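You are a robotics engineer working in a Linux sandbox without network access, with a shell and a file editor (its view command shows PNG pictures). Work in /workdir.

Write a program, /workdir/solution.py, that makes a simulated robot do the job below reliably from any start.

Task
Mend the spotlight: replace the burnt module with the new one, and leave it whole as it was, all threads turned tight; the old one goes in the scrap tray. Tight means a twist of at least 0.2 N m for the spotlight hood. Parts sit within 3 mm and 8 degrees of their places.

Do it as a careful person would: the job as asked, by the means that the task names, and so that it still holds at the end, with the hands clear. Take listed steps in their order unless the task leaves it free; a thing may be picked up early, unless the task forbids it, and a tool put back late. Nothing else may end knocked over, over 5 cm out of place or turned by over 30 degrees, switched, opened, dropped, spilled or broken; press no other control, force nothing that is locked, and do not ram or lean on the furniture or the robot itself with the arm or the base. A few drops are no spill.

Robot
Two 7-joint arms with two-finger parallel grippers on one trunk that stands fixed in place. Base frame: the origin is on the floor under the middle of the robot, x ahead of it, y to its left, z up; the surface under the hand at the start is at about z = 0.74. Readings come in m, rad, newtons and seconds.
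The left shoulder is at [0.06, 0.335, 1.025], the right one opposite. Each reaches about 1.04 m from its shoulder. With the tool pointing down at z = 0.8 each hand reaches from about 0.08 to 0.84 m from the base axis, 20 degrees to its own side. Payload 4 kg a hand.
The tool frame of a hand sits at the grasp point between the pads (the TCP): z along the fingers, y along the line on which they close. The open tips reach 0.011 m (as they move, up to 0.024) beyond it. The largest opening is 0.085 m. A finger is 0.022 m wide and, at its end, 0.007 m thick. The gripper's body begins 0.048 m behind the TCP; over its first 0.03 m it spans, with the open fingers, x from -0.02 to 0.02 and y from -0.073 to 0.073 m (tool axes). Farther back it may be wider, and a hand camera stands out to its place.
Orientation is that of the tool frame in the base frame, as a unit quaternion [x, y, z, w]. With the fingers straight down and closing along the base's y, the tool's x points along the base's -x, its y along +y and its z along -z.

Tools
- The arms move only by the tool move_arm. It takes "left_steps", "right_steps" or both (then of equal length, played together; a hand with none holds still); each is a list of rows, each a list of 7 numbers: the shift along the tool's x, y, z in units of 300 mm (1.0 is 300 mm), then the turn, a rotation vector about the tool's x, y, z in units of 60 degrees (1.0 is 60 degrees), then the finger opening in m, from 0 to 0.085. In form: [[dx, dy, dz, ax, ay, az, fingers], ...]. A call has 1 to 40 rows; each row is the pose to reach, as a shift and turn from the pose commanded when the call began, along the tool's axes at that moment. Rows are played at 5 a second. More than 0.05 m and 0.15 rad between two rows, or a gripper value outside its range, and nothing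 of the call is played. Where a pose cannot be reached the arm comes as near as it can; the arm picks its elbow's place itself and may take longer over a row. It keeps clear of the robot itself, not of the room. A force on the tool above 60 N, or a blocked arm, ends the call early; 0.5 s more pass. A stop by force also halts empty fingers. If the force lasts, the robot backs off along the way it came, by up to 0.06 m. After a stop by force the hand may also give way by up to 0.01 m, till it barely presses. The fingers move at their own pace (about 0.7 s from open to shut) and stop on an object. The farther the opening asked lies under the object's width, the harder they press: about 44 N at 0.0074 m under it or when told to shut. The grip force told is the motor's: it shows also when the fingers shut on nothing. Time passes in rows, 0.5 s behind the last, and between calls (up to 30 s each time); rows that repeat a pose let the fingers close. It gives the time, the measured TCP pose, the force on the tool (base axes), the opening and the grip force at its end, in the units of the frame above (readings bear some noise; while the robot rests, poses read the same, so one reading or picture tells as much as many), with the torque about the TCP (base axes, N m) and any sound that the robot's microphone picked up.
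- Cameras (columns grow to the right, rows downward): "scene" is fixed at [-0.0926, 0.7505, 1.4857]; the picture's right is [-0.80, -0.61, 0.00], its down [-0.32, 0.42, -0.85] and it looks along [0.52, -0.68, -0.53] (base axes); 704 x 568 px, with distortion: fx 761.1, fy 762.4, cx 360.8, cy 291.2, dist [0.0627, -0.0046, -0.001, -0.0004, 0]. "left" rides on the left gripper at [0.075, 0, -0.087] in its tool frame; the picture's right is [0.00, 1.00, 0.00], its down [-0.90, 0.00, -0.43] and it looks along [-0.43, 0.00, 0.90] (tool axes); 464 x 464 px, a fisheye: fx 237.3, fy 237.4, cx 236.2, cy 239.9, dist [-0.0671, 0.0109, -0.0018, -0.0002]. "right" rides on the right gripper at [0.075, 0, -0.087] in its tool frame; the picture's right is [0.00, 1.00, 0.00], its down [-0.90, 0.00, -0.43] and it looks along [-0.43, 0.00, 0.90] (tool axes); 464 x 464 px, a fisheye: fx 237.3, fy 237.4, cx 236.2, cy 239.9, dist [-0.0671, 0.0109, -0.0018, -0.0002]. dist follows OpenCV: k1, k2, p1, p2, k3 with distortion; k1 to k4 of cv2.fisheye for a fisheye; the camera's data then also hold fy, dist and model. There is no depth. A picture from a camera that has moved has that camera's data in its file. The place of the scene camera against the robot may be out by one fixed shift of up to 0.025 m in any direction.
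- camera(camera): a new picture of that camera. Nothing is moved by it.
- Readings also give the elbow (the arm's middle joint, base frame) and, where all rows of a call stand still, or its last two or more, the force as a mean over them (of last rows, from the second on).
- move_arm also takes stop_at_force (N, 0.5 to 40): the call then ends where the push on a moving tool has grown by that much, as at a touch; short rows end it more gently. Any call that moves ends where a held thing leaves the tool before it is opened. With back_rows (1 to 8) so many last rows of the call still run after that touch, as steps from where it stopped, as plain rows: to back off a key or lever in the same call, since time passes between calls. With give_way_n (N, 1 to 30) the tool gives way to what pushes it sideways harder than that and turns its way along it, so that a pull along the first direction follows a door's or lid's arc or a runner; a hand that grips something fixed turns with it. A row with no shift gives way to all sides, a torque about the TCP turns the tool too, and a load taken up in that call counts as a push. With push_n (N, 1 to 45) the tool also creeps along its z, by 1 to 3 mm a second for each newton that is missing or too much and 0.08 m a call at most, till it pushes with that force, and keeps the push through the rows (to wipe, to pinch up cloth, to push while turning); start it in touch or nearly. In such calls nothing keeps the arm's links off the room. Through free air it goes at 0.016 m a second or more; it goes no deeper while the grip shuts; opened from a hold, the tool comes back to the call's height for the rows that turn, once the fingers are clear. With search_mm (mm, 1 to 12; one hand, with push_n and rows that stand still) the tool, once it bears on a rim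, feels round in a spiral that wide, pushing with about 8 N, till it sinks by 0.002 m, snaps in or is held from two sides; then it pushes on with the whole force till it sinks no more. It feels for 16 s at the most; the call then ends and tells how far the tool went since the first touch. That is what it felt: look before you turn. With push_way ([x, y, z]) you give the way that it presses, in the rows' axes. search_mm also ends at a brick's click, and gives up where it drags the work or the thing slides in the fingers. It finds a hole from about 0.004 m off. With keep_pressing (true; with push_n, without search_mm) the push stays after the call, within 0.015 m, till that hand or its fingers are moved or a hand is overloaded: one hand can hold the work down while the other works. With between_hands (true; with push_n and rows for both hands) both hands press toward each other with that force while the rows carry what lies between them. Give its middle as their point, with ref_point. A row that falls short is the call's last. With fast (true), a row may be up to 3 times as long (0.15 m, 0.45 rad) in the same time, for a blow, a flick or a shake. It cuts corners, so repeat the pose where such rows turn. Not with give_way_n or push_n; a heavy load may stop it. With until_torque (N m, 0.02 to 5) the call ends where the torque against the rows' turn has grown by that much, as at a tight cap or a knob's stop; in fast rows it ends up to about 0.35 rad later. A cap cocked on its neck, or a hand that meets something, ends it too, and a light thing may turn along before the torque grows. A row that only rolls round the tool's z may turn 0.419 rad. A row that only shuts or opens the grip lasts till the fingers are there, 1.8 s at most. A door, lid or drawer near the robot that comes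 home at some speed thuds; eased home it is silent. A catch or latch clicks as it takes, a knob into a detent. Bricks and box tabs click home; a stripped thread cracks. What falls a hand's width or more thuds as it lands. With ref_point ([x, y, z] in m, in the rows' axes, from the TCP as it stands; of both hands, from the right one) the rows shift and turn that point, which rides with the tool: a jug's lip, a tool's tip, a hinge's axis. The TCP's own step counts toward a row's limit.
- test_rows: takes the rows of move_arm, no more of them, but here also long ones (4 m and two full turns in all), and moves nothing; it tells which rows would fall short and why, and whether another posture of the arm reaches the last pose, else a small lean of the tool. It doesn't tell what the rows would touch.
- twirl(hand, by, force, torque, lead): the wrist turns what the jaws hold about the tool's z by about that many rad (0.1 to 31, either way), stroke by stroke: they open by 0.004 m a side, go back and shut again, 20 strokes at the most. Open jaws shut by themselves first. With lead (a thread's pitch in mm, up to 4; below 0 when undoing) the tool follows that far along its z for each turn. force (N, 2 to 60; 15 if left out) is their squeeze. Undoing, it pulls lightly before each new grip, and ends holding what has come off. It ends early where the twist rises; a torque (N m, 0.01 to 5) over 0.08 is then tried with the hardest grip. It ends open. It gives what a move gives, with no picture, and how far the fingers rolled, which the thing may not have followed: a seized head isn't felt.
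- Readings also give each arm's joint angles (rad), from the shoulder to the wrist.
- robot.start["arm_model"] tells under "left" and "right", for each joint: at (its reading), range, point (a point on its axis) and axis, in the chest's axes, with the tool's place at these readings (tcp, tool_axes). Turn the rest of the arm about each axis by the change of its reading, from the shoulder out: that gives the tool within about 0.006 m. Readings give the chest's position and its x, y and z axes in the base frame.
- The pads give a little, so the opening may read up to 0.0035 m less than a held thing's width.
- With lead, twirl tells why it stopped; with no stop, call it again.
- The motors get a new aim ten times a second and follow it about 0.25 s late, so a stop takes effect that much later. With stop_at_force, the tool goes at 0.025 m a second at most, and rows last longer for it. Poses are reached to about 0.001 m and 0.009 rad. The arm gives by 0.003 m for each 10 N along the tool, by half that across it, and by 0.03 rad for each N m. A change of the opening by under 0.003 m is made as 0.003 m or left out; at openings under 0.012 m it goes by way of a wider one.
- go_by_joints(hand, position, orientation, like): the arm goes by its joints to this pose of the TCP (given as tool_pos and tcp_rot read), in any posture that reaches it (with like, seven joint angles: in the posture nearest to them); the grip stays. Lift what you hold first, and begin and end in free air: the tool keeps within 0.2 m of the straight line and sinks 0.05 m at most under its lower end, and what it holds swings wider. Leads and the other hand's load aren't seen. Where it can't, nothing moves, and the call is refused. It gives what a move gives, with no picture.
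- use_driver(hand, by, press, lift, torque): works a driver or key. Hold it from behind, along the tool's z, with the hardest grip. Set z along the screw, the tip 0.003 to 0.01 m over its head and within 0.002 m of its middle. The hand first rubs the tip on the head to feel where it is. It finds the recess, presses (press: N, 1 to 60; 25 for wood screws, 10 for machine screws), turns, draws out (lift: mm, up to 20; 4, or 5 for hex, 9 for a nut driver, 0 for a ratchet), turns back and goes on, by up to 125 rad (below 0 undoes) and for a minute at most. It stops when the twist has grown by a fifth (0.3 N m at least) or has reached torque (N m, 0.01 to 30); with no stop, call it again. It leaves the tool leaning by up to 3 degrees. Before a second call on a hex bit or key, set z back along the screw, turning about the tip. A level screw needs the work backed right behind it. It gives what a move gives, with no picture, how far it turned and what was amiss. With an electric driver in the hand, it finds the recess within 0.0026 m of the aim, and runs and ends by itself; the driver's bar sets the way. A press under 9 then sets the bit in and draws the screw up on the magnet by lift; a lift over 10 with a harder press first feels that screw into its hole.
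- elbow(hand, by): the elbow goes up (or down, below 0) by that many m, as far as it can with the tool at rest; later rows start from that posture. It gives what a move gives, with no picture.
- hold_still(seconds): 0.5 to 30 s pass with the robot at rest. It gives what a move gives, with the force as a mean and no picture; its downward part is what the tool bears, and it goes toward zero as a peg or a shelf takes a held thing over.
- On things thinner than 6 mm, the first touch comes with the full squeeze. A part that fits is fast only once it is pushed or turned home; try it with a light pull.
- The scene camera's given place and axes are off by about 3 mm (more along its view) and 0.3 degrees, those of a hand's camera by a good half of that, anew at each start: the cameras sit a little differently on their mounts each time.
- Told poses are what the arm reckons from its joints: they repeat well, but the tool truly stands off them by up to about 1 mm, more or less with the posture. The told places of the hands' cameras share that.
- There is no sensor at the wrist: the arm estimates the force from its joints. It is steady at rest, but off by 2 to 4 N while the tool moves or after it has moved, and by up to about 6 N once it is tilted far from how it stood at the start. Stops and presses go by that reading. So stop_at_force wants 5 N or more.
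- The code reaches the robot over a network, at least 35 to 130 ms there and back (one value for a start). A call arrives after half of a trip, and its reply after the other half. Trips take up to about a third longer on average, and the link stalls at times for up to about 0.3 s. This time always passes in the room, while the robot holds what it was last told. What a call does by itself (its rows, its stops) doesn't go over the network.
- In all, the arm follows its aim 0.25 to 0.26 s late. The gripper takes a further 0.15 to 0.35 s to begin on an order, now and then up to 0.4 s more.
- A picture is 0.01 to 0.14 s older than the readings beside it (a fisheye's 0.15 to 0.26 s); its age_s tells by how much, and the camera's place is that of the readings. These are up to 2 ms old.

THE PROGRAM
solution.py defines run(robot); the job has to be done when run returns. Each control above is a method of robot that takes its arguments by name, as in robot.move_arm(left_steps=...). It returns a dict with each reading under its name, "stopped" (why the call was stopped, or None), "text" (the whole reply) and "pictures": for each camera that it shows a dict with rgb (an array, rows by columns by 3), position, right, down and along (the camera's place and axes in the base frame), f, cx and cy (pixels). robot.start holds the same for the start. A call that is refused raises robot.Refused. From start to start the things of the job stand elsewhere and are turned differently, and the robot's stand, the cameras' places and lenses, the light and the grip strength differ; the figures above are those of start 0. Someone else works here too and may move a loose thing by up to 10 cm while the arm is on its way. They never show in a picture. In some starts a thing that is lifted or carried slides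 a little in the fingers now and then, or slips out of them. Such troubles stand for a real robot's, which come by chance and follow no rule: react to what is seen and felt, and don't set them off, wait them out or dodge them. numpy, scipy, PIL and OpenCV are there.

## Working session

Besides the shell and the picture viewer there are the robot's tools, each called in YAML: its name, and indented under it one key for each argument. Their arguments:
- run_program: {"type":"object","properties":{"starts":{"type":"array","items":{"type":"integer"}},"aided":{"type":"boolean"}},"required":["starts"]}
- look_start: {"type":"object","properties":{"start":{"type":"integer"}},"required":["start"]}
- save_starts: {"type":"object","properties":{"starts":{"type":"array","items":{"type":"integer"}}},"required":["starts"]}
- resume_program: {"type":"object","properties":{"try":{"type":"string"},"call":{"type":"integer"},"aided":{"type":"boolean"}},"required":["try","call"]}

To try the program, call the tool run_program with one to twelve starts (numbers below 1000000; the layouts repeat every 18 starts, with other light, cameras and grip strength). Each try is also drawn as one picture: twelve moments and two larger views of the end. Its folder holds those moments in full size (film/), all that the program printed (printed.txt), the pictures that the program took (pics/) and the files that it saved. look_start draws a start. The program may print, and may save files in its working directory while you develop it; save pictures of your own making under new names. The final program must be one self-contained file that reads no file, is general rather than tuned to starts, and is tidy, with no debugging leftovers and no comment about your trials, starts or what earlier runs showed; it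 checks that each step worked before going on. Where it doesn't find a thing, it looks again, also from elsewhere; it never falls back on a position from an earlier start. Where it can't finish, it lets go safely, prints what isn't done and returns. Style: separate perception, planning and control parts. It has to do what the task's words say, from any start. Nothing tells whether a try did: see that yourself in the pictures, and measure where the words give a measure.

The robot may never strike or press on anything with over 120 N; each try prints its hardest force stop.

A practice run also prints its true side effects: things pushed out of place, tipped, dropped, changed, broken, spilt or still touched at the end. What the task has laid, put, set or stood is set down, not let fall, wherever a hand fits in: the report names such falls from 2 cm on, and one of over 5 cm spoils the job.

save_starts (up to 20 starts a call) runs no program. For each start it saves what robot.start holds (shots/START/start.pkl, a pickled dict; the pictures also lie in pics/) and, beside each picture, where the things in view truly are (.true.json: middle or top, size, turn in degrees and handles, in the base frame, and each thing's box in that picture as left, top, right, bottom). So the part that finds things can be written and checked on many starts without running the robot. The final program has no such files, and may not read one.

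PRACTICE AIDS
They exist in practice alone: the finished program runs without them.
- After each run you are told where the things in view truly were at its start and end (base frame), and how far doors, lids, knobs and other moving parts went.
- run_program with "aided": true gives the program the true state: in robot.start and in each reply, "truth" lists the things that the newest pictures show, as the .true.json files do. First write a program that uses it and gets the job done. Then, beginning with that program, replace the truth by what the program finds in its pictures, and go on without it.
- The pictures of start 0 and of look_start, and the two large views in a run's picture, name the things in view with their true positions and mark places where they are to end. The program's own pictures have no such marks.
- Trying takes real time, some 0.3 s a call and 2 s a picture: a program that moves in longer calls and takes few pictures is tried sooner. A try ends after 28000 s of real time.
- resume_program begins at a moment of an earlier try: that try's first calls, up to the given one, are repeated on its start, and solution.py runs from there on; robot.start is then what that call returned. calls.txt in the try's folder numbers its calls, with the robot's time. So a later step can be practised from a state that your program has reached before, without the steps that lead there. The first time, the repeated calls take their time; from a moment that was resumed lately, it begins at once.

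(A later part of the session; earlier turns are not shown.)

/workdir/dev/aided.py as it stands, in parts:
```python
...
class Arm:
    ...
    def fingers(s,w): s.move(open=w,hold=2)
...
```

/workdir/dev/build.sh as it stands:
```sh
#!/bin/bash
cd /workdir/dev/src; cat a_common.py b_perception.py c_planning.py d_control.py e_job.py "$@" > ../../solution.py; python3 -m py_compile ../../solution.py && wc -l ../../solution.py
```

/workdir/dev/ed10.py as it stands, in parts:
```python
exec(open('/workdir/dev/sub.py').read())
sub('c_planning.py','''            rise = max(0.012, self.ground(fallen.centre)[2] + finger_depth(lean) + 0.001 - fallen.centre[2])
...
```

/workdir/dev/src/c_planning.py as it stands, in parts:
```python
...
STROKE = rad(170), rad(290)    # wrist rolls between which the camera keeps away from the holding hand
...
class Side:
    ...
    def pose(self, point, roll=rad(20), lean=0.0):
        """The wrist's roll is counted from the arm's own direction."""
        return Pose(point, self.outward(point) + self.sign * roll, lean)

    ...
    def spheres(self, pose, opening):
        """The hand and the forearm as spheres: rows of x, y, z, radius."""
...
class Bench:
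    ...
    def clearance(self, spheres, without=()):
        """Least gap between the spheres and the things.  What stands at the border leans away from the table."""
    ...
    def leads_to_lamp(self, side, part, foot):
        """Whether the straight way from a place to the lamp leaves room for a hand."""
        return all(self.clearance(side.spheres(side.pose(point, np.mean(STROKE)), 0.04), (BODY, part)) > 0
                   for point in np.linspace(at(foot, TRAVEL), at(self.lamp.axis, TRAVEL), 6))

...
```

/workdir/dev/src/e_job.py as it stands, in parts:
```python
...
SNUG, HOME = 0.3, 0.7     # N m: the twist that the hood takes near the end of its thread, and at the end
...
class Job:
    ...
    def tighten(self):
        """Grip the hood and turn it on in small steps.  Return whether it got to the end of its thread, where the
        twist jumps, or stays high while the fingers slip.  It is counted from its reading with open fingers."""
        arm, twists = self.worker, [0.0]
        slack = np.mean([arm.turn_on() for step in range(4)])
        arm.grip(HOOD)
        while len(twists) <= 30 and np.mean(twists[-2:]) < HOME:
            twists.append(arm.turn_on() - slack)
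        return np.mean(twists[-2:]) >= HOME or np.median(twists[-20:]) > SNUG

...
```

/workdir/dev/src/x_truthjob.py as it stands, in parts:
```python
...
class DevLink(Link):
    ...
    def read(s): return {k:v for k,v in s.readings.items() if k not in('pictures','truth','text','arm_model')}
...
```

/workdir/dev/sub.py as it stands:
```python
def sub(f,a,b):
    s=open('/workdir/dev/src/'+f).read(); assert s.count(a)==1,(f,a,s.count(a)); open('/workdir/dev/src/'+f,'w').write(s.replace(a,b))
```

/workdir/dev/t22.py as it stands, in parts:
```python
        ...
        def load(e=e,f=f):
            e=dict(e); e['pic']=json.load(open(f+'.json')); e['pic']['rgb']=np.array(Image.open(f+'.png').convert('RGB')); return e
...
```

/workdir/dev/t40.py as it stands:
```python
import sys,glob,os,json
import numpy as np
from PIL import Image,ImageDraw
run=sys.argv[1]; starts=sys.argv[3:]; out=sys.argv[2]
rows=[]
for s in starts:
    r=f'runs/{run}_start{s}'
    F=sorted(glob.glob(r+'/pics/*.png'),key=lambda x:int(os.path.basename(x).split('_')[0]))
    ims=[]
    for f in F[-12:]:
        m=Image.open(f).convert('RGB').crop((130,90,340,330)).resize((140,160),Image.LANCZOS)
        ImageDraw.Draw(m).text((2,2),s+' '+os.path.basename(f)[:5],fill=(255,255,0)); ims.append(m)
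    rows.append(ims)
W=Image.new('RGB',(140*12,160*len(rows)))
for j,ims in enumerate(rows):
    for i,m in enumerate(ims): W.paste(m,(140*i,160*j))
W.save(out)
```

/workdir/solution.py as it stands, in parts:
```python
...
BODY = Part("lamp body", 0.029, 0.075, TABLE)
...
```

```bash
cd /workdir && grep -h -- "-> tighten\|-> press_and" runs/041_start100/dev.txt runs/041_start101/dev.txt | sed 's/  */ /g'; python3 - <<'EOF'
import pickle
C=pickle.load(open('runs/041_start100/calls.pkl','rb'))
for c in C:
    if 318<=c['n']<=359 and c['n']%3==0:
        r=c['read']; print(c['n'],c['tag'][-30:],r['left_gripper_width'],r['left_finger_force'],r['left_wrist_force'],r['left_wrist_torque'],r['right_wrist_force'],r['right_wrist_torque'])
EOF
```

```text
 746 #359 -> tighten False -0.03(130) -0.01(130) 0.01(130) -0.02(130) -0.02(130) 0.27(129) 0.30(128) 0.28(126) 0.32(124) 0.31(122) 0.44(121) 0.37(121) 0.35(121) 0.37(121) 0.29(121) 0.20(121) 0.19(121) -0.03(121) 0.29(121) 0.55(121) 0.62(121) 0.50(121) 0.46(121) 0.36(121) 0.46(121) 0.27(121) 0.24(121) 0.15(121) 0.21(121) -0.05(121) -0.02(121) 0.18(121) 0.34(121) 0.58(122) 0.59(122)
 799 #401 -> tighten False 0.05(122) 0.11(122) 0.11(122) 0.09(122) 0.06(122) 0.33(122) 0.53(121) 0.67(121) 0.56(121) 0.52(121) 0.41(121) 0.38(121) 0.52(121) 0.37(121) 0.25(121) 0.29(121) 0.30(122) 0.20(122) 0.17(122) 0.24(121) 0.49(121) 0.57(121) 0.61(121) 0.40(121) 0.32(121) 0.23(122) 0.32(121) 0.37(121) 0.16(122) 0.24(122) -0.03(122) 0.05(122) 0.29(121) 0.43(121) 0.56(121)
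 849 #443 -> tighten False 0.03(121) 0.07(121) 0.06(121) 0.13(121) 0.14(122) 0.14(121) 0.38(121) 0.60(122) 0.60(122) 0.58(122) 0.43(122) 0.40(121) 0.38(121) 0.25(121) 0.33(121) 0.27(121) 0.11(121) 0.17(121) 0.19(121) 0.38(121) 0.60(122) 0.73(122) 0.47(122) 0.59(122) 0.44(121) 0.30(121) 0.36(121) 0.37(121) 0.14(121) 0.00(121) 0.08(121) 0.17(121) 0.34(121) 0.44(121) 0.43(122)
1030 #547 -> tighten True -0.05(122) 0.02(122) -0.08(122) -0.16(122) 0.02(121) 0.01(121) -0.04(121) -0.08(121) 0.04(121) 0.05(121) 0.11(121) 0.17(121) 0.19(122) 0.17(122) 0.40(121) 0.61(121) 0.65(121) 0.49(121) 0.42(121) 0.48(121) 0.34(121) 0.30(122) 0.31(121) 0.16(122) 0.12(122) 0.19(122) 0.37(121) 0.55(121) 0.62(121) 0.68(121) 0.63(121) 0.36(121) 0.31(121) 0.43(121) 0.36(121) 0.41(122) 0.23(122) 0.18(122) 0.22(122) 0.35(121) 0.47(121) 0.65(121)
1229 #662 -> tighten True -0.02(126) -0.08(126) 0.02(126) 0.04(126) -0.06(122) 0.01(122) 0.10(122) 0.11(122) 0.17(122) 0.17(122) 0.06(122) 0.06(122) 0.56(121) 0.61(122) 0.44(122) 0.37(121) 0.38(121) 0.27(121) 0.19(121) 0.08(121) 0.09(121) 0.20(121) 0.13(121) 0.33(121) 0.66(122) 0.73(122) 0.67(122) 0.60(122) 0.40(122) 0.45(121) 0.33(121) 0.42(121) 0.18(121) 0.23(121) 0.22(121) 0.15(121) 0.40(122) 0.60(122) 0.63(122) 0.72(122) 0.49(122) 0.50(122)
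1272 #681 -> press_and_turn_on 0.47 0.00(122) 0.07(122) 0.03(122) 0.03(125) 0.47(121) 0.63(121) 0.47(121) [0.6538 0.0267 0.8264] [-1. -1.2 24.1]
 597 #275 -> tighten True -0.17(136) -0.19(137) -0.14(137) -0.20(136) -0.28(137) 0.17(136) 0.18(134) 0.39(133) 0.44(133) 0.36(133) 0.26(133) 0.05(134) 0.07(134) 0.43(133) 0.41(133) 0.68(134)
 792 #378 -> tighten True -0.10(135) -0.13(135) -0.04(135) -0.18(135) -0.37(136) -0.05(136) -0.20(135) -0.27(135) -0.19(136) -0.13(136) -0.09(135) -0.08(135) 0.18(135) 0.25(134) 0.24(134) 0.13(134) 0.08(134) 0.26(133) 0.49(133) 0.76(133)
 839 #398 -> press_and_turn_on 0.31 -0.22(133) -0.03(133) -0.08(133) -0.28(139) 0.36(133) 0.31(133) 0.30(133) [0.7142 0.0961 0.8259] [-0.8 -1.8 24.9]
318 mend/put_in/screw_on/move/play 0.0581 25.1 [-3.4, 2.2, 0.3] [0.01, -0.14, -0.04] [3.7, -4.5, -0.7] [0.57, 0.16, 0.03]
321 screw_on/grip/set_fingers/play 0.0571 24.4 [-4.2, 1.1, 0.9] [-0.16, -0.07, -0.1] [4.3, -2.4, -1.1] [0.39, 0.18, -0.03]
324 d/put_in/screw_on/go/move/play 0.0683 0.0 [-0.1, 0.9, 0.8] [-0.27, 0.06, -0.01] [-0.9, -1.9, -1.0] [0.11, 0.22, 0.31]
327 w_on/tighten/turn_on/move/play 0.0683 0.0 [-0.8, 0.4, -0.5] [-0.15, -0.02, 0.01] [-0.8, -1.9, -1.6] [0.18, 0.08, 0.26]
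330 w_on/tighten/turn_on/move/play 0.0581 24.5 [3.4, -0.7, 1.1] [-0.07, 0.13, 0.27] [-2.1, 0.3, -1.1] [0.3, 0.2, 0.23]
333 w_on/tighten/turn_on/move/play 0.0581 24.8 [2.3, -0.6, 0.0] [-0.12, -0.18, 0.32] [-2.1, 0.1, -1.1] [0.39, 0.24, 0.18]
336 w_on/tighten/turn_on/move/play 0.0581 24.9 [4.0, -0.9, 0.4] [0.03, 0.03, 0.37] [-3.2, -0.5, -0.9] [0.41, 0.2, 0.26]
339 w_on/tighten/turn_on/move/play 0.0581 25.1 [4.0, -1.5, 1.6] [0.07, 0.04, 0.29] [-3.3, -0.6, -1.0] [0.41, 0.12, 0.36]
342 w_on/tighten/turn_on/move/play 0.0571 23.6 [5.2, 0.7, 0.7] [-0.06, 0.25, -0.03] [-2.4, -1.3, -1.2] [0.32, 0.02, 0.36]
345 w_on/tighten/turn_on/move/play 0.0571 22.8 [5.6, -0.2, -0.3] [-0.14, 0.23, 0.62] [-4.9, -1.7, -0.6] [0.37, 0.05, 0.16]
348 w_on/tighten/turn_on/move/play 0.0581 24.9 [2.5, -1.6, 0.2] [0.0, -0.18, 0.36] [-2.7, -1.8, -1.5] [0.31, 0.25, 0.21]
351 w_on/tighten/turn_on/move/play 0.0581 24.5 [4.7, -1.0, -0.2] [-0.2, -0.15, 0.24] [-3.2, -1.3, -0.4] [0.19, 0.12, 0.31]
354 w_on/tighten/turn_on/move/play 0.0575 24.1 [2.5, -1.2, 0.2] [0.03, -0.02, -0.05] [-0.2, -0.4, -0.3] [0.1, 0.4, 0.35]
357 w_on/tighten/turn_on/move/play 0.0568 22.8 [5.3, -1.5, -0.7] [0.01, -0.08, 0.34] [-2.1, -0.8, 0.1] [0.21, 0.37, 0.35]
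```

```bash
cd /workdir && cat > dev/t48.py <<'EOF'
import glob,re
import numpy as np
for f in sorted(glob.glob('runs/0*/dev.txt')):
    for l in open(f):
        if '-> tighten' in l:
            v=re.findall(r'(-?\d\.\d\d)\((\w+)\)',l); t=np.array([float(a) for a,b in v])
            if len(t)<7: continue
            s=t[:4].mean(); t=t[5:]-s
            print(f[5:-8],l.split('tighten')[1].split()[0],'n',len(t),'slack %.2f'%s,'max2 %.2f'%np.max((t[1:]+t[:-1])/2),'med %.2f'%np.median(t[-20:]),'ang',v[0][1],v[-1][1])
EOF
python3 dev/t48.py | tail -62
```

```text
036_start10 True n 3 slack -0.14 max2 0.74 med 0.67 ang 122 122
036_start17 True n 30 slack -0.09 max2 0.66 med 0.45 ang 44 41
036_start28 True n 11 slack -0.02 max2 0.74 med 0.28 ang 3 358
036_start29 True n 10 slack 0.05 max2 0.83 med 0.42 ang 116 112
036_start79 True n 3 slack 0.06 max2 0.95 med 0.93 ang 120 120
038_start101 True n 4 slack -0.09 max2 0.72 med 0.53 ang 12 11
038_start110 True n 4 slack -0.09 max2 0.73 med 0.50 ang 125 121
038_start111 True n 2 slack 0.01 max2 0.82 med 0.82 ang 72 72
038_start112 True n 30 slack 0.00 max2 0.61 med 0.43 ang 67 55
038_start113 True n 30 slack -0.06 max2 0.60 med 0.40 ang 122 116
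038_start114 True n 12 slack 0.13 max2 0.77 med 0.47 ang 130 126
038_start116 True n 17 slack 0.12 max2 0.72 med 0.40 ang 1 1
038_start117 True n 7 slack -0.11 max2 0.73 med 0.36 ang 99 91
038_start119 True n 14 slack 0.21 max2 0.73 med 0.33 ang 13 359
039_start115 False n 30 slack -0.03 max2 0.15 med -0.08 ang 149 99
039_start115 False n 30 slack -0.08 max2 0.14 med 0.04 ang 93 42
039_start115 True n 6 slack 0.01 max2 0.71 med 0.54 ang 176 176
039_start115 True n 10 slack -0.12 max2 0.78 med 0.54 ang 309 305
039_start123 True n 30 slack 0.05 max2 0.69 med 0.55 ang 359 351
039_start63 True n 30 slack -0.01 max2 0.66 med 0.41 ang 325 326
040_start115 True n 4 slack 0.05 max2 0.94 med 0.58 ang 32 30
041_start100 False n 30 slack -0.01 max2 0.60 med 0.29 ang 130 122
041_start100 False n 30 slack 0.09 max2 0.53 med 0.20 ang 122 121
041_start100 False n 30 slack 0.07 max2 0.59 med 0.28 ang 121 122
041_start100 True n 37 slack -0.07 max2 0.72 med 0.43 ang 122 121
041_start100 True n 37 slack -0.01 max2 0.71 med 0.45 ang 126 122
041_start101 True n 11 slack -0.17 max2 0.72 med 0.53 ang 136 134
041_start101 True n 15 slack -0.11 max2 0.74 med 0.19 ang 135 133
```

```bash
cd /workdir && sed -i "s/'med %.2f'%np.median(t\[-20:\])/'early %.2f'%np.max(np.r_[0,(t[1:]+t[:-1])[:-8]\/2]),'med %.2f'%np.median(t[-20:])/; s#glob.glob('runs/0\*/dev.txt')#glob.glob('runs/0*/dev.txt')+glob.glob('dev/keep/0*/dev.txt')#" dev/t48.py && python3 dev/t48.py | grep "n 30" | sort -u; grep -n "SNUG\|HOME\|leads_to_lamp" dev/src/[a-e]*.py
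```

```text
036_start17 True n 30 slack -0.09 max2 0.66 early 0.61 med 0.45 ang 44 41
038_start112 True n 30 slack 0.00 max2 0.61 early 0.60 med 0.43 ang 67 55
038_start113 True n 30 slack -0.06 max2 0.60 early 0.53 med 0.40 ang 122 116
039_start115 False n 30 slack -0.03 max2 0.15 early 0.15 med -0.08 ang 149 99
039_start115 False n 30 slack -0.08 max2 0.14 early 0.14 med 0.04 ang 93 42
039_start123 True n 30 slack 0.05 max2 0.69 early 0.68 med 0.55 ang 359 351
039_start63 True n 30 slack -0.01 max2 0.66 early 0.58 med 0.41 ang 325 326
041_start100 False n 30 slack -0.01 max2 0.60 early 0.60 med 0.29 ang 130 122
041_start100 False n 30 slack 0.07 max2 0.59 early 0.59 med 0.28 ang 121 122
041_start100 False n 30 slack 0.09 max2 0.53 early 0.53 med 0.20 ang 122 121
eep/038_start112 True n 30 slack 0.00 max2 0.61 early 0.60 med 0.43 ang 67 55
dev/src/c_planning.py:289:    def leads_to_lamp(self, side, part, foot):
dev/src/c_planning.py:297:        return easy >= (12 if part is NEW else 3) and self.leads_to_lamp(side, part, foot)
dev/src/e_job.py:10:SNUG, HOME = 0.3, 0.7     # N m: the twist that the hood takes near the end of its thread, and at the end
dev/src/e_job.py:221:            if cost > 10 or for_lamp and not bench.leads_to_lamp(arm.side, part, foot):
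dev/src/e_job.py:542:        while len(twists) <= 30 and np.mean(twists[-2:]) < HOME:
dev/src/e_job.py:544:        return np.mean(twists[-2:]) >= HOME or np.median(twists[-20:]) > SNUG
```

```bash
cd /workdir && python3 - <<'EOF'
exec(open('/workdir/dev/sub.py').read())
sub('e_job.py','''SNUG, HOME = 0.3, 0.7     # N m: the twist that the hood takes near the end of its thread, and at the end
''','''SNUG, HOME = 0.38, 0.7    # N m: twists that show that the hood is close to the end of its thread, and at the end
''')
sub('e_job.py','''        """Grip the hood and turn it on in small steps.  Return whether it got to the end of its thread, where the
        twist jumps, or stays high while the fingers slip.  It is counted from its reading with open fingers."""
''','''        """Grip the hood and turn it on in small steps.  Return whether it got to the end of its thread: the twist,
        counted from its reading with open fingers, jumped, or the fingers slipped on well after it was snug."""
''')
sub('e_job.py','''        return np.mean(twists[-2:]) >= HOME or np.median(twists[-20:]) > SNUG
''','''        twists = np.convolve(twists, [0.5, 0.5], "valid")
        return twists[-1] >= HOME or twists[:-8].max(initial=0.0) > SNUG
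''')
sub('c_planning.py','''    def leads_to_lamp(self, side, part, foot):
        """Whether the straight way from a place to the lamp leaves room for a hand."""
        return all(self.clearance(side.spheres(side.pose(point, np.mean(STROKE)), 0.04), (BODY, part)) > 0
''','''    def leads_to_lamp(self, side, part, foot, leeway=0.0):
        """Whether the straight way from a place to the lamp leaves room for a hand."""
        return all(self.clearance(side.spheres(side.pose(point, np.mean(STROKE)), 0.04), (BODY, part)) > -leeway
''')
sub('e_job.py','not bench.leads_to_lamp(arm.side, part, foot):','not bench.leads_to_lamp(arm.side, part, foot, leeway=0.005):')
EOF
dev/build.sh && awk 'length>120' solution.py; python3 -m pyflakes solution.py 2>&1 | head; cp solution.py dev/old/solution_042.py
```

```text
1830 ../../solution.py
python3.13: No module named pyflakes
```

run_program:
  starts: [126,127,128,129,130,131,132,133,134]

```text
start 126: the program ran to its end; ended at 556 s after 260 calls; force stops 0; side effects: none; picture: runs/042_start126/film.png
truly, at the start (base frame, m): spotlight body middle [0.549, -0.03, 0.777], turned -18.0 degrees; module middle [0.564, -0.197, 0.747], turned 76.0 degrees; spotlight lens middle [0.538, -0.062, 0.844], turned -18.0 degrees; spotlight hood middle [0.538, -0.062, 0.827], turned -18.0 degrees; scrap tray top [0.547, 0.182, 0.744], turned -100.0 degrees; scrap tray middle [0.547, 0.182, 0.756], turned -100.0 degrees
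truly, at the end (base frame, m): spotlight body middle [0.547, -0.029, 0.777], turned -19.0 degrees; spotlight hood middle [0.537, -0.061, 0.827], turned 178.0 degrees; burnt module middle [0.547, 0.18, 0.751], turned -114.0 degrees; scrap tray top [0.547, 0.182, 0.744], turned -100.0 degrees; scrap tray middle [0.547, 0.182, 0.756], turned -100.0 degrees
The spotlight is mended, and the burnt module is in the scrap tray.

start 127: the program ran to its end; ended at 771 s after 366 calls; force stops 0; side effects: none; picture: runs/042_start127/film.png
truly, at the start (base frame, m): spotlight body middle [0.584, 0.048, 0.777], turned -39.0 degrees; module middle [0.541, -0.113, 0.747], turned -22.0 degrees; spotlight lens middle [0.563, 0.022, 0.844], turned -39.0 degrees; spotlight hood middle [0.563, 0.022, 0.827], turned -39.0 degrees; scrap tray top [0.582, 0.285, 0.744], turned -52.0 degrees; scrap tray middle [0.582, 0.285, 0.756], turned -52.0 degrees; leaflet middle [0.865, 0.103, 0.873], turned -94.0 degrees
truly, at the end (base frame, m): spotlight body middle [0.58, 0.051, 0.777], turned -34.0 degrees; spotlight lens middle [0.563, 0.023, 0.844], turned 37.0 degrees; spotlight hood middle [0.561, 0.023, 0.827], turned 84.0 degrees; burnt module middle [0.577, 0.285, 0.751], turned 10.0 degrees; scrap tray top [0.582, 0.285, 0.744], turned -52.0 degrees; scrap tray middle [0.582, 0.285, 0.756], turned -52.0 degrees; yellow lamp middle [0.44, -0.82, 0.792], turned -90.0 degrees; red lamp middle [0.516, -0.82, 0.792], turned -90.0 degrees
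Interrupted: the new module lies where the right hand cannot take it.
The spotlight is mended, and the burnt module is in the scrap tray.

start 128: the program ran to its end; ended at 652 s after 312 calls; force stops 0; side effects: none; picture: runs/042_start128/film.png
truly, at the start (base frame, m): spotlight body middle [0.676, -0.018, 0.777], turned -46.0 degrees; module middle [0.624, -0.186, 0.747], turned -141.0 degrees; spotlight lens middle [0.652, -0.041, 0.844], turned -46.0 degrees; spotlight hood middle [0.652, -0.041, 0.827], turned -46.0 degrees; scrap tray top [0.859, 0.256, 0.744], turned -125.0 degrees
truly, at the end (base frame, m): spotlight body middle [0.676, -0.014, 0.777], turned -45.0 degrees; spotlight lens middle [0.654, -0.037, 0.844], turned -45.0 degrees; spotlight hood middle [0.653, -0.038, 0.827], turned 79.0 degrees; burnt module middle [0.851, 0.247, 0.751], turned -79.0 degrees; scrap tray top [0.859, 0.256, 0.744], turned -125.0 degrees
The spotlight is mended, and the burnt module is in the scrap tray.

start 129: the program ran to its end; ended at 662 s after 300 calls; force stops 0; side effects: none; picture: runs/042_start129/film.png
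truly, at the start (base frame, m): spotlight body middle [0.621, -0.199, 0.777], turned -39.0 degrees; module middle [0.65, -0.066, 0.747], turned -91.0 degrees; spotlight lens middle [0.6, -0.225, 0.844], turned -39.0 degrees; spotlight hood middle [0.6, -0.225, 0.827], turned -39.0 degrees; scrap tray top [0.601, 0.232, 0.744], turned -110.0 degrees; scrap tray middle [0.601, 0.232, 0.756], turned -110.0 degrees
truly, at the end (base frame, m): spotlight body middle [0.62, -0.198, 0.777], turned -39.0 degrees; spotlight lens middle [0.599, -0.223, 0.844], turned 126.0 degrees; spotlight hood middle [0.599, -0.224, 0.827], turned 145.0 degrees; burnt module middle [0.599, 0.228, 0.751], turned -60.0 degrees; scrap tray top [0.601, 0.232, 0.744], turned -110.0 degrees; scrap tray middle [0.601, 0.232, 0.756], turned -110.0 degrees
The spotlight is mended, and the burnt module is in the scrap tray.

start 130: the program ran to its end; ended at 639 s after 310 calls; force stops 0; side effects: none; picture: runs/042_start130/film.png
truly, at the start (base frame, m): spotlight body middle [0.711, -0.114, 0.777], turned -78.0 degrees; module middle [0.45, -0.104, 0.747], turned -32.0 degrees; spotlight lens middle [0.678, -0.121, 0.844], turned -78.0 degrees; spotlight hood middle [0.678, -0.121, 0.827], turned -78.0 degrees; scrap tray top [0.692, 0.117, 0.744], turned 105.0 degrees; scrap tray middle [0.692, 0.117, 0.756], turned 105.0 degrees
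truly, at the end (base frame, m): spotlight body middle [0.713, -0.106, 0.777], turned -70.0 degrees; spotlight lens middle [0.682, -0.116, 0.844], turned -72.0 degrees; spotlight hood middle [0.681, -0.117, 0.827], turned 57.0 degrees; burnt module middle [0.686, 0.113, 0.751], turned -28.0 degrees; scrap tray top [0.692, 0.117, 0.744], turned 105.0 degrees; yellow lamp middle [0.44, -0.82, 0.792], turned -90.0 degrees; red lamp middle [0.516, -0.82, 0.792], turned -90.0 degrees
The spotlight is mended, and the burnt module is in the scrap tray.

start 131: the program ran to its end; ended at 631 s after 314 calls; force stops 0; side effects: none; picture: runs/042_start131/film.png
truly, at the start (base frame, m): spotlight body middle [0.541, -0.038, 0.777], turned -76.0 degrees; module middle [0.695, -0.174, 0.747], turned -179.0 degrees; spotlight lens middle [0.508, -0.046, 0.844], turned -76.0 degrees; spotlight hood middle [0.508, -0.046, 0.827], turned -76.0 degrees; scrap tray top [0.614, 0.273, 0.744], turned -125.0 degrees; scrap tray middle [0.614, 0.273, 0.756], turned -125.0 degrees; leaflet middle [0.872, 0.003, 0.873], turned -89.0 degrees
truly, at the end (base frame, m): spotlight body middle [0.537, -0.035, 0.777], turned -74.0 degrees; spotlight lens middle [0.507, -0.045, 0.844], turned -33.0 degrees; spotlight hood middle [0.505, -0.044, 0.827], turned 45.0 degrees; burnt module middle [0.613, 0.267, 0.751], turned -105.0 degrees; scrap tray top [0.614, 0.273, 0.744], turned -125.0 degrees; scrap tray middle [0.614, 0.273, 0.756], turned -125.0 degrees
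The spotlight is mended, and the burnt module is in the scrap tray.

start 132: the program ran to its end; ended at 681 s after 330 calls; force stops 0; side effects: none; picture: runs/042_start132/film.png
truly, at the start (base frame, m): spotlight body middle [0.676, -0.115, 0.777], turned -109.0 degrees; module middle [0.555, -0.059, 0.747], turned 98.0 degrees; spotlight lens middle [0.644, -0.104, 0.844], turned -109.0 degrees; spotlight hood middle [0.644, -0.104, 0.827], turned -109.0 degrees; scrap tray top [0.622, 0.197, 0.744], turned -56.0 degrees; scrap tray middle [0.622, 0.197, 0.756], turned -56.0 degrees
truly, at the end (base frame, m): spotlight body middle [0.673, -0.108, 0.777], turned -102.0 degrees; spotlight lens middle [0.641, -0.1, 0.844], turned 67.0 degrees; spotlight hood middle [0.64, -0.101, 0.827], turned 17.0 degrees; burnt module middle [0.619, 0.192, 0.751], turned -94.0 degrees; scrap tray top [0.622, 0.197, 0.744], turned -56.0 degrees; scrap tray middle [0.622, 0.197, 0.756], turned -56.0 degrees
The spotlight is mended, and the burnt module is in the scrap tray.

start 133: the program ran to its end; ended at 634 s after 288 calls; force stops 0; side effects: none; picture: runs/042_start133/film.png
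truly, at the start (base frame, m): spotlight body middle [0.544, -0.004, 0.777], turned -126.0 degrees; module middle [0.562, -0.161, 0.747], turned 108.0 degrees; spotlight lens middle [0.517, 0.015, 0.844], turned -126.0 degrees; spotlight hood middle [0.517, 0.015, 0.827], turned -126.0 degrees; scrap tray top [0.553, 0.267, 0.744], turned -54.0 degrees; scrap tray middle [0.553, 0.267, 0.756], turned -54.0 degrees
truly, at the end (base frame, m): spotlight body middle [0.547, -0.006, 0.777], turned -123.0 degrees; spotlight lens middle [0.52, 0.013, 0.844], turned 97.0 degrees; spotlight hood middle [0.519, 0.012, 0.827], turned -75.0 degrees; burnt module middle [0.552, 0.265, 0.751], turned -179.0 degrees; scrap tray top [0.553, 0.267, 0.744], turned -54.0 degrees; scrap tray middle [0.553, 0.267, 0.756], turned -54.0 degrees; red lamp middle [0.466, -0.82, 0.792], turned -90.0 degrees
The spotlight is mended, and the burnt module is in the scrap tray.

start 134: the program ran to its end; ended at 590 s after 271 calls; force stops 0; side effects: none; picture: runs/042_start134/film.png
truly, at the start (base frame, m): spotlight body middle [0.576, -0.019, 0.777], turned -161.0 degrees; module middle [0.742, 0.043, 0.747], turned 110.0 degrees; spotlight lens middle [0.565, 0.013, 0.844], turned -161.0 degrees; spotlight hood middle [0.565, 0.013, 0.827], turned -161.0 degrees; scrap tray top [0.663, 0.264, 0.744], turned -64.0 degrees; scrap tray middle [0.663, 0.264, 0.756], turned -64.0 degrees
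truly, at the end (base frame, m): spotlight body middle [0.576, -0.019, 0.777], turned -161.0 degrees; spotlight lens middle [0.565, 0.012, 0.844], turned -151.0 degrees; spotlight hood middle [0.565, 0.013, 0.827], turned 164.0 degrees; burnt module middle [0.656, 0.258, 0.751], turned -18.0 degrees; scrap tray top [0.663, 0.264, 0.744], turned -64.0 degrees; yellow lamp middle [0.44, -0.77, 0.792], turned -90.0 degrees; red lamp middle [0.516, -0.77, 0.792], turned -90.0 degrees; scrap tray middle [0.663, 0.264, 0.756], turned -64.0 degrees; long divider middle [0.307, -0.85, 0.773], turned -90.0 degrees
The spotlight is mended, and the burnt module is in the scrap tray.
```

run_program:
  starts: [135,136,137,138,139,140,141,142,143]

```text
start 135: the program ran to its end; ended at 624 s after 286 calls; force stops 0; side effects: none; picture: runs/043_start135/film.png
truly, at the start (base frame, m): spotlight body middle [0.682, -0.108, 0.777], turned -101.0 degrees; module middle [0.569, -0.371, 0.747], turned -38.0 degrees; spotlight lens middle [0.649, -0.102, 0.844], turned -101.0 degrees; spotlight hood middle [0.649, -0.102, 0.827], turned -101.0 degrees; scrap tray top [0.587, 0.169, 0.744], turned -85.0 degrees; scrap tray middle [0.587, 0.169, 0.756], turned -85.0 degrees
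truly, at the end (base frame, m): spotlight body middle [0.679, -0.104, 0.777], turned -98.0 degrees; spotlight lens middle [0.646, -0.1, 0.844], turned -130.0 degrees; spotlight hood middle [0.646, -0.099, 0.827], turned 112.0 degrees; burnt module middle [0.583, 0.165, 0.751], turned 25.0 degrees; scrap tray top [0.587, 0.169, 0.744], turned -85.0 degrees; scrap tray middle [0.587, 0.169, 0.756], turned -85.0 degrees
The spotlight is mended, and the burnt module is in the scrap tray.

start 136: the program ran to its end; ended at 662 s after 304 calls; force stops 0; side effects: none; picture: runs/043_start136/film.png
truly, at the start (base frame, m): spotlight body middle [0.682, 0.033, 0.777], turned -93.0 degrees; module middle [0.737, -0.116, 0.747], turned -115.0 degrees; spotlight lens middle [0.649, 0.034, 0.844], turned -93.0 degrees; spotlight hood middle [0.649, 0.034, 0.827], turned -93.0 degrees; scrap tray top [0.757, 0.233, 0.744], turned -60.0 degrees
truly, at the end (base frame, m): spotlight body middle [0.68, 0.028, 0.777], turned -92.0 degrees; spotlight lens middle [0.647, 0.03, 0.844], turned -92.0 degrees; spotlight hood middle [0.646, 0.029, 0.827], turned 26.0 degrees; burnt module middle [0.753, 0.228, 0.751], turned -149.0 degrees; scrap tray top [0.757, 0.233, 0.744], turned -60.0 degrees; yellow lamp middle [0.54, -0.77, 0.792], turned -90.0 degrees; long divider middle [0.407, -0.85, 0.773], turned -90.0 degrees
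The spotlight is mended, and the burnt module is in the scrap tray.

start 137: the program ran to its end; ended at 759 s after 353 calls; force stops 0; side effects: none; picture: runs/043_start137/film.png
truly, at the start (base frame, m): spotlight body middle [0.743, 0.112, 0.777], turned -69.0 degrees; module middle [0.682, -0.094, 0.747], turned -40.0 degrees; spotlight lens middle [0.712, 0.1, 0.844], turned -69.0 degrees; spotlight hood middle [0.712, 0.1, 0.827], turned -69.0 degrees; scrap tray top [0.67, 0.312, 0.744], turned -60.0 degrees; scrap tray middle [0.67, 0.312, 0.756], turned -60.0 degrees
truly, at the end (base frame, m): spotlight body middle [0.747, 0.105, 0.777], turned -73.0 degrees; spotlight lens middle [0.717, 0.094, 0.844], turned -94.0 degrees; spotlight hood middle [0.715, 0.095, 0.827], turned 58.0 degrees; burnt module middle [0.664, 0.309, 0.751], turned -56.0 degrees; scrap tray top [0.67, 0.312, 0.744], turned -60.0 degrees; yellow lamp middle [0.54, -0.77, 0.792], turned -90.0 degrees; scrap tray middle [0.67, 0.312, 0.756], turned -60.0 degrees; long divider middle [0.407, -0.85, 0.773], turned -90.0 degrees
Interrupted: the new module slipped in the fingers.
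The spotlight is mended, and the burnt module is in the scrap tray.

start 138: the program ran to its end; ended at 621 s after 304 calls; force stops 0; side effects: none; picture: runs/043_start138/film.png
truly, at the start (base frame, m): spotlight body middle [0.669, -0.14, 0.777], turned -118.0 degrees; module middle [0.477, -0.265, 0.747], turned -60.0 degrees; spotlight lens middle [0.639, -0.124, 0.844], turned -118.0 degrees; spotlight hood middle [0.639, -0.124, 0.827], turned -118.0 degrees; scrap tray top [0.808, 0.186, 0.744], turned -105.0 degrees
truly, at the end (base frame, m): spotlight body middle [0.67, -0.133, 0.777], turned -110.0 degrees; spotlight lens middle [0.641, -0.121, 0.844], turned -110.0 degrees; spotlight hood middle [0.639, -0.122, 0.827], turned -4.0 degrees; burnt module middle [0.802, 0.183, 0.751], turned -80.0 degrees; scrap tray top [0.808, 0.186, 0.744], turned -105.0 degrees
The spotlight is mended, and the burnt module is in the scrap tray.

start 139: the program ran to its end; ended at 705 s after 342 calls; force stops 0; side effects: none; picture: runs/043_start139/film.png
truly, at the start (base frame, m): spotlight body middle [0.512, -0.009, 0.777], turned -102.0 degrees; module middle [0.615, -0.251, 0.747], turned 7.0 degrees; spotlight lens middle [0.479, -0.001, 0.844], turned -102.0 degrees; spotlight hood middle [0.479, -0.001, 0.827], turned -102.0 degrees; scrap tray top [0.5, 0.163, 0.744], turned -98.0 degrees; scrap tray middle [0.5, 0.163, 0.756], turned -98.0 degrees
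truly, at the end (base frame, m): spotlight body middle [0.518, -0.011, 0.777], turned -100.0 degrees; spotlight lens middle [0.486, -0.005, 0.844], turned -80.0 degrees; spotlight hood middle [0.485, -0.005, 0.827], turned 14.0 degrees; burnt module middle [0.5, 0.162, 0.751], turned -154.0 degrees; scrap tray top [0.5, 0.163, 0.744], turned -98.0 degrees; scrap tray middle [0.5, 0.163, 0.756], turned -98.0 degrees
The spotlight is mended, and the burnt module is in the scrap tray.

start 140: the program ran to its end; ended at 628 s after 291 calls; force stops 0; side effects: none; picture: runs/043_start140/film.png
truly, at the start (base frame, m): spotlight body middle [0.526, -0.075, 0.777], turned -157.0 degrees; module middle [0.721, -0.149, 0.747], turned 31.0 degrees; spotlight lens middle [0.513, -0.044, 0.844], turned -157.0 degrees; spotlight hood middle [0.513, -0.044, 0.827], turned -157.0 degrees; scrap tray top [0.639, 0.159, 0.744], turned -91.0 degrees; scrap tray middle [0.639, 0.159, 0.756], turned -91.0 degrees
truly, at the end (base frame, m): spotlight body middle [0.525, -0.076, 0.777], turned -158.0 degrees; spotlight hood middle [0.513, -0.045, 0.827], turned -36.0 degrees; burnt module middle [0.636, 0.156, 0.751], turned -104.0 degrees; scrap tray top [0.639, 0.159, 0.744], turned -91.0 degrees
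The spotlight is mended, and the burnt module is in the scrap tray.

start 141: the program ran to its end; ended at 730 s after 349 calls; force stops 0; side effects: none; picture: runs/043_start141/film.png
truly, at the start (base frame, m): spotlight body middle [0.647, -0.011, 0.777], turned -48.0 degrees; module middle [0.57, -0.181, 0.747], turned 85.0 degrees; spotlight lens middle [0.622, -0.034, 0.844], turned -48.0 degrees; spotlight hood middle [0.622, -0.034, 0.827], turned -48.0 degrees; scrap tray top [0.616, 0.321, 0.744], turned -84.0 degrees; scrap tray middle [0.616, 0.321, 0.756], turned -84.0 degrees
truly, at the end (base frame, m): spotlight body middle [0.645, -0.011, 0.777], turned -47.0 degrees; spotlight lens middle [0.623, -0.033, 0.844], turned -47.0 degrees; spotlight hood middle [0.621, -0.033, 0.827], turned 148.0 degrees; burnt module middle [0.612, 0.316, 0.751], turned 14.0 degrees; scrap tray top [0.617, 0.321, 0.744], turned -84.0 degrees; scrap tray middle [0.617, 0.321, 0.756], turned -84.0 degrees; yellow lamp middle [0.44, -0.82, 0.792], turned -90.0 degrees; red lamp middle [0.516, -0.82, 0.792], turned -90.0 degrees
Interrupted: the burnt module slipped in the fingers.
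The spotlight is mended, and the burnt module is in the scrap tray.

start 142: the program ran to its end; ended at 628 s after 323 calls; force stops 0; side effects: none; picture: runs/043_start142/film.png
truly, at the start (base frame, m): spotlight body middle [0.566, -0.049, 0.777], turned -64.0 degrees; module middle [0.661, -0.198, 0.747], turned 82.0 degrees; spotlight lens middle [0.536, -0.064, 0.844], turned -64.0 degrees; spotlight hood middle [0.536, -0.064, 0.827], turned -64.0 degrees; scrap tray top [0.727, 0.171, 0.744], turned -98.0 degrees; scrap tray middle [0.727, 0.171, 0.756], turned -98.0 degrees; leaflet middle [0.834, -0.14, 0.873], turned -82.0 degrees
truly, at the end (base frame, m): spotlight body middle [0.565, -0.049, 0.777], turned -63.0 degrees; spotlight lens middle [0.536, -0.064, 0.844], turned -44.0 degrees; spotlight hood middle [0.535, -0.064, 0.827], turned 57.0 degrees; burnt module middle [0.721, 0.168, 0.751], turned -42.0 degrees; scrap tray top [0.727, 0.171, 0.744], turned -98.0 degrees
The spotlight is mended, and the burnt module is in the scrap tray.

start 143: the program ran to its end; ended at 627 s after 288 calls; force stops 0; side effects: none; picture: runs/043_start143/film.png
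truly, at the start (base frame, m): spotlight body middle [0.635, -0.034, 0.777], turned -103.0 degrees; module middle [0.495, -0.183, 0.747], turned -26.0 degrees; spotlight lens middle [0.602, -0.026, 0.844], turned -103.0 degrees; spotlight hood middle [0.602, -0.026, 0.827], turned -103.0 degrees; scrap tray top [0.681, 0.23, 0.744], turned -126.0 degrees; scrap tray middle [0.681, 0.23, 0.756], turned -126.0 degrees
truly, at the end (base frame, m): spotlight body middle [0.633, -0.033, 0.777], turned -103.0 degrees; spotlight lens middle [0.601, -0.027, 0.844], turned -73.0 degrees; spotlight hood middle [0.6, -0.025, 0.827], turned 19.0 degrees; burnt module middle [0.68, 0.222, 0.751], turned -67.0 degrees; scrap tray top [0.681, 0.23, 0.744], turned -126.0 degrees
The spotlight is mended, and the burnt module is in the scrap tray.
```

```bash
cd /workdir && python3 dev/t40.py 042 dev/a.png 126 127 128 129 130 131 132 133 134
```

```text
(no output)
```

View /workdir/dev/a.png

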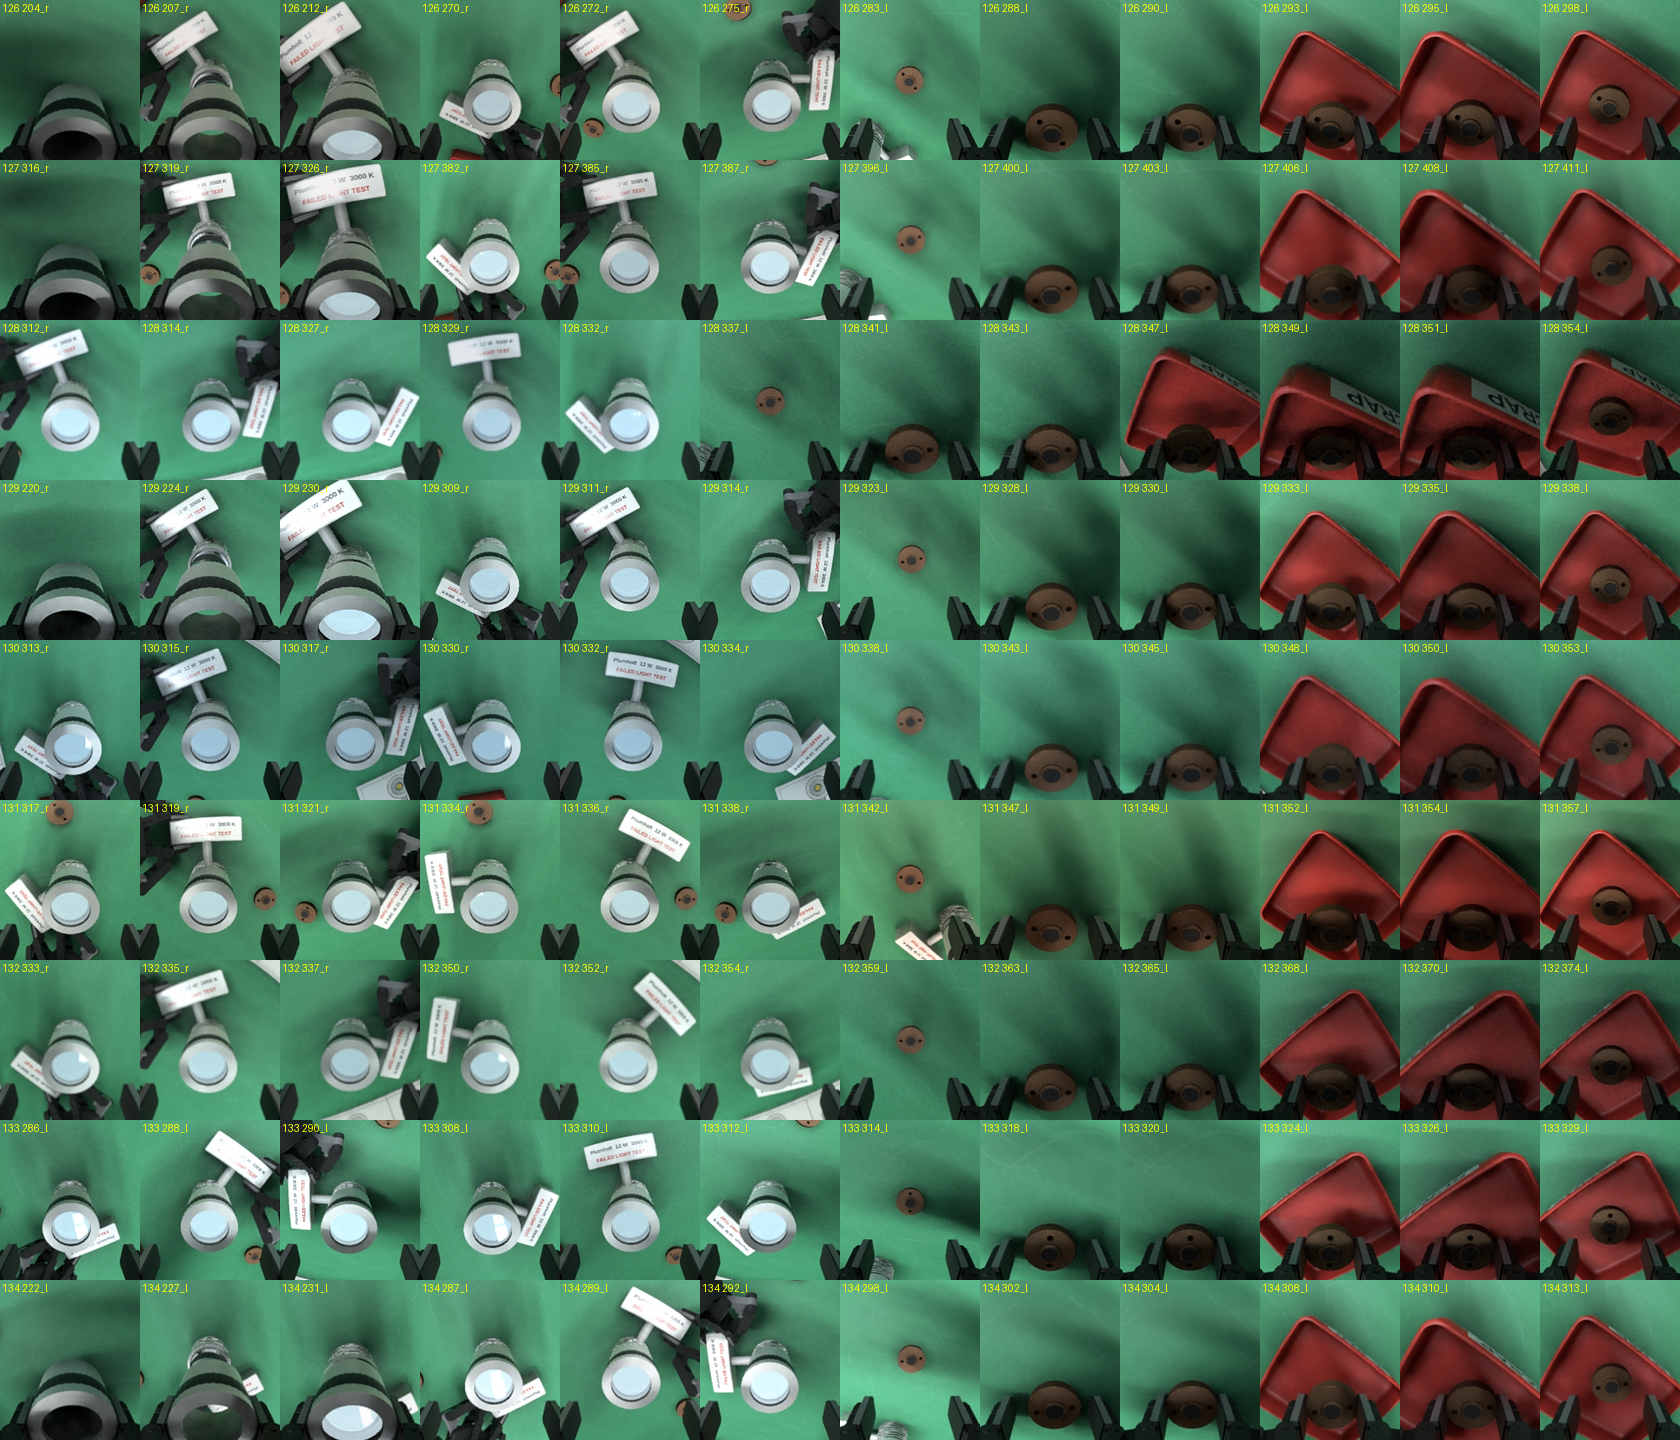

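```bash
cd /workdir && python3 dev/t40.py 043 dev/a.png 135 136 137 138 139 140 141 142 143; ls runs/043_start136; sed -n '255,262p' runs/043_start136/calls.txt | cut -c1-220
```

```text
calls.txt
film
film.png
pics
printed.txt
solution.py
255 557.3 s move_arm
256 559.5 s move_arm
257 561.1 s move_arm
258 562.6 s move_arm
259 563.0 s camera
260 565.7 s move_arm
261 566.0 s camera
262 569.1 s move_arm
```

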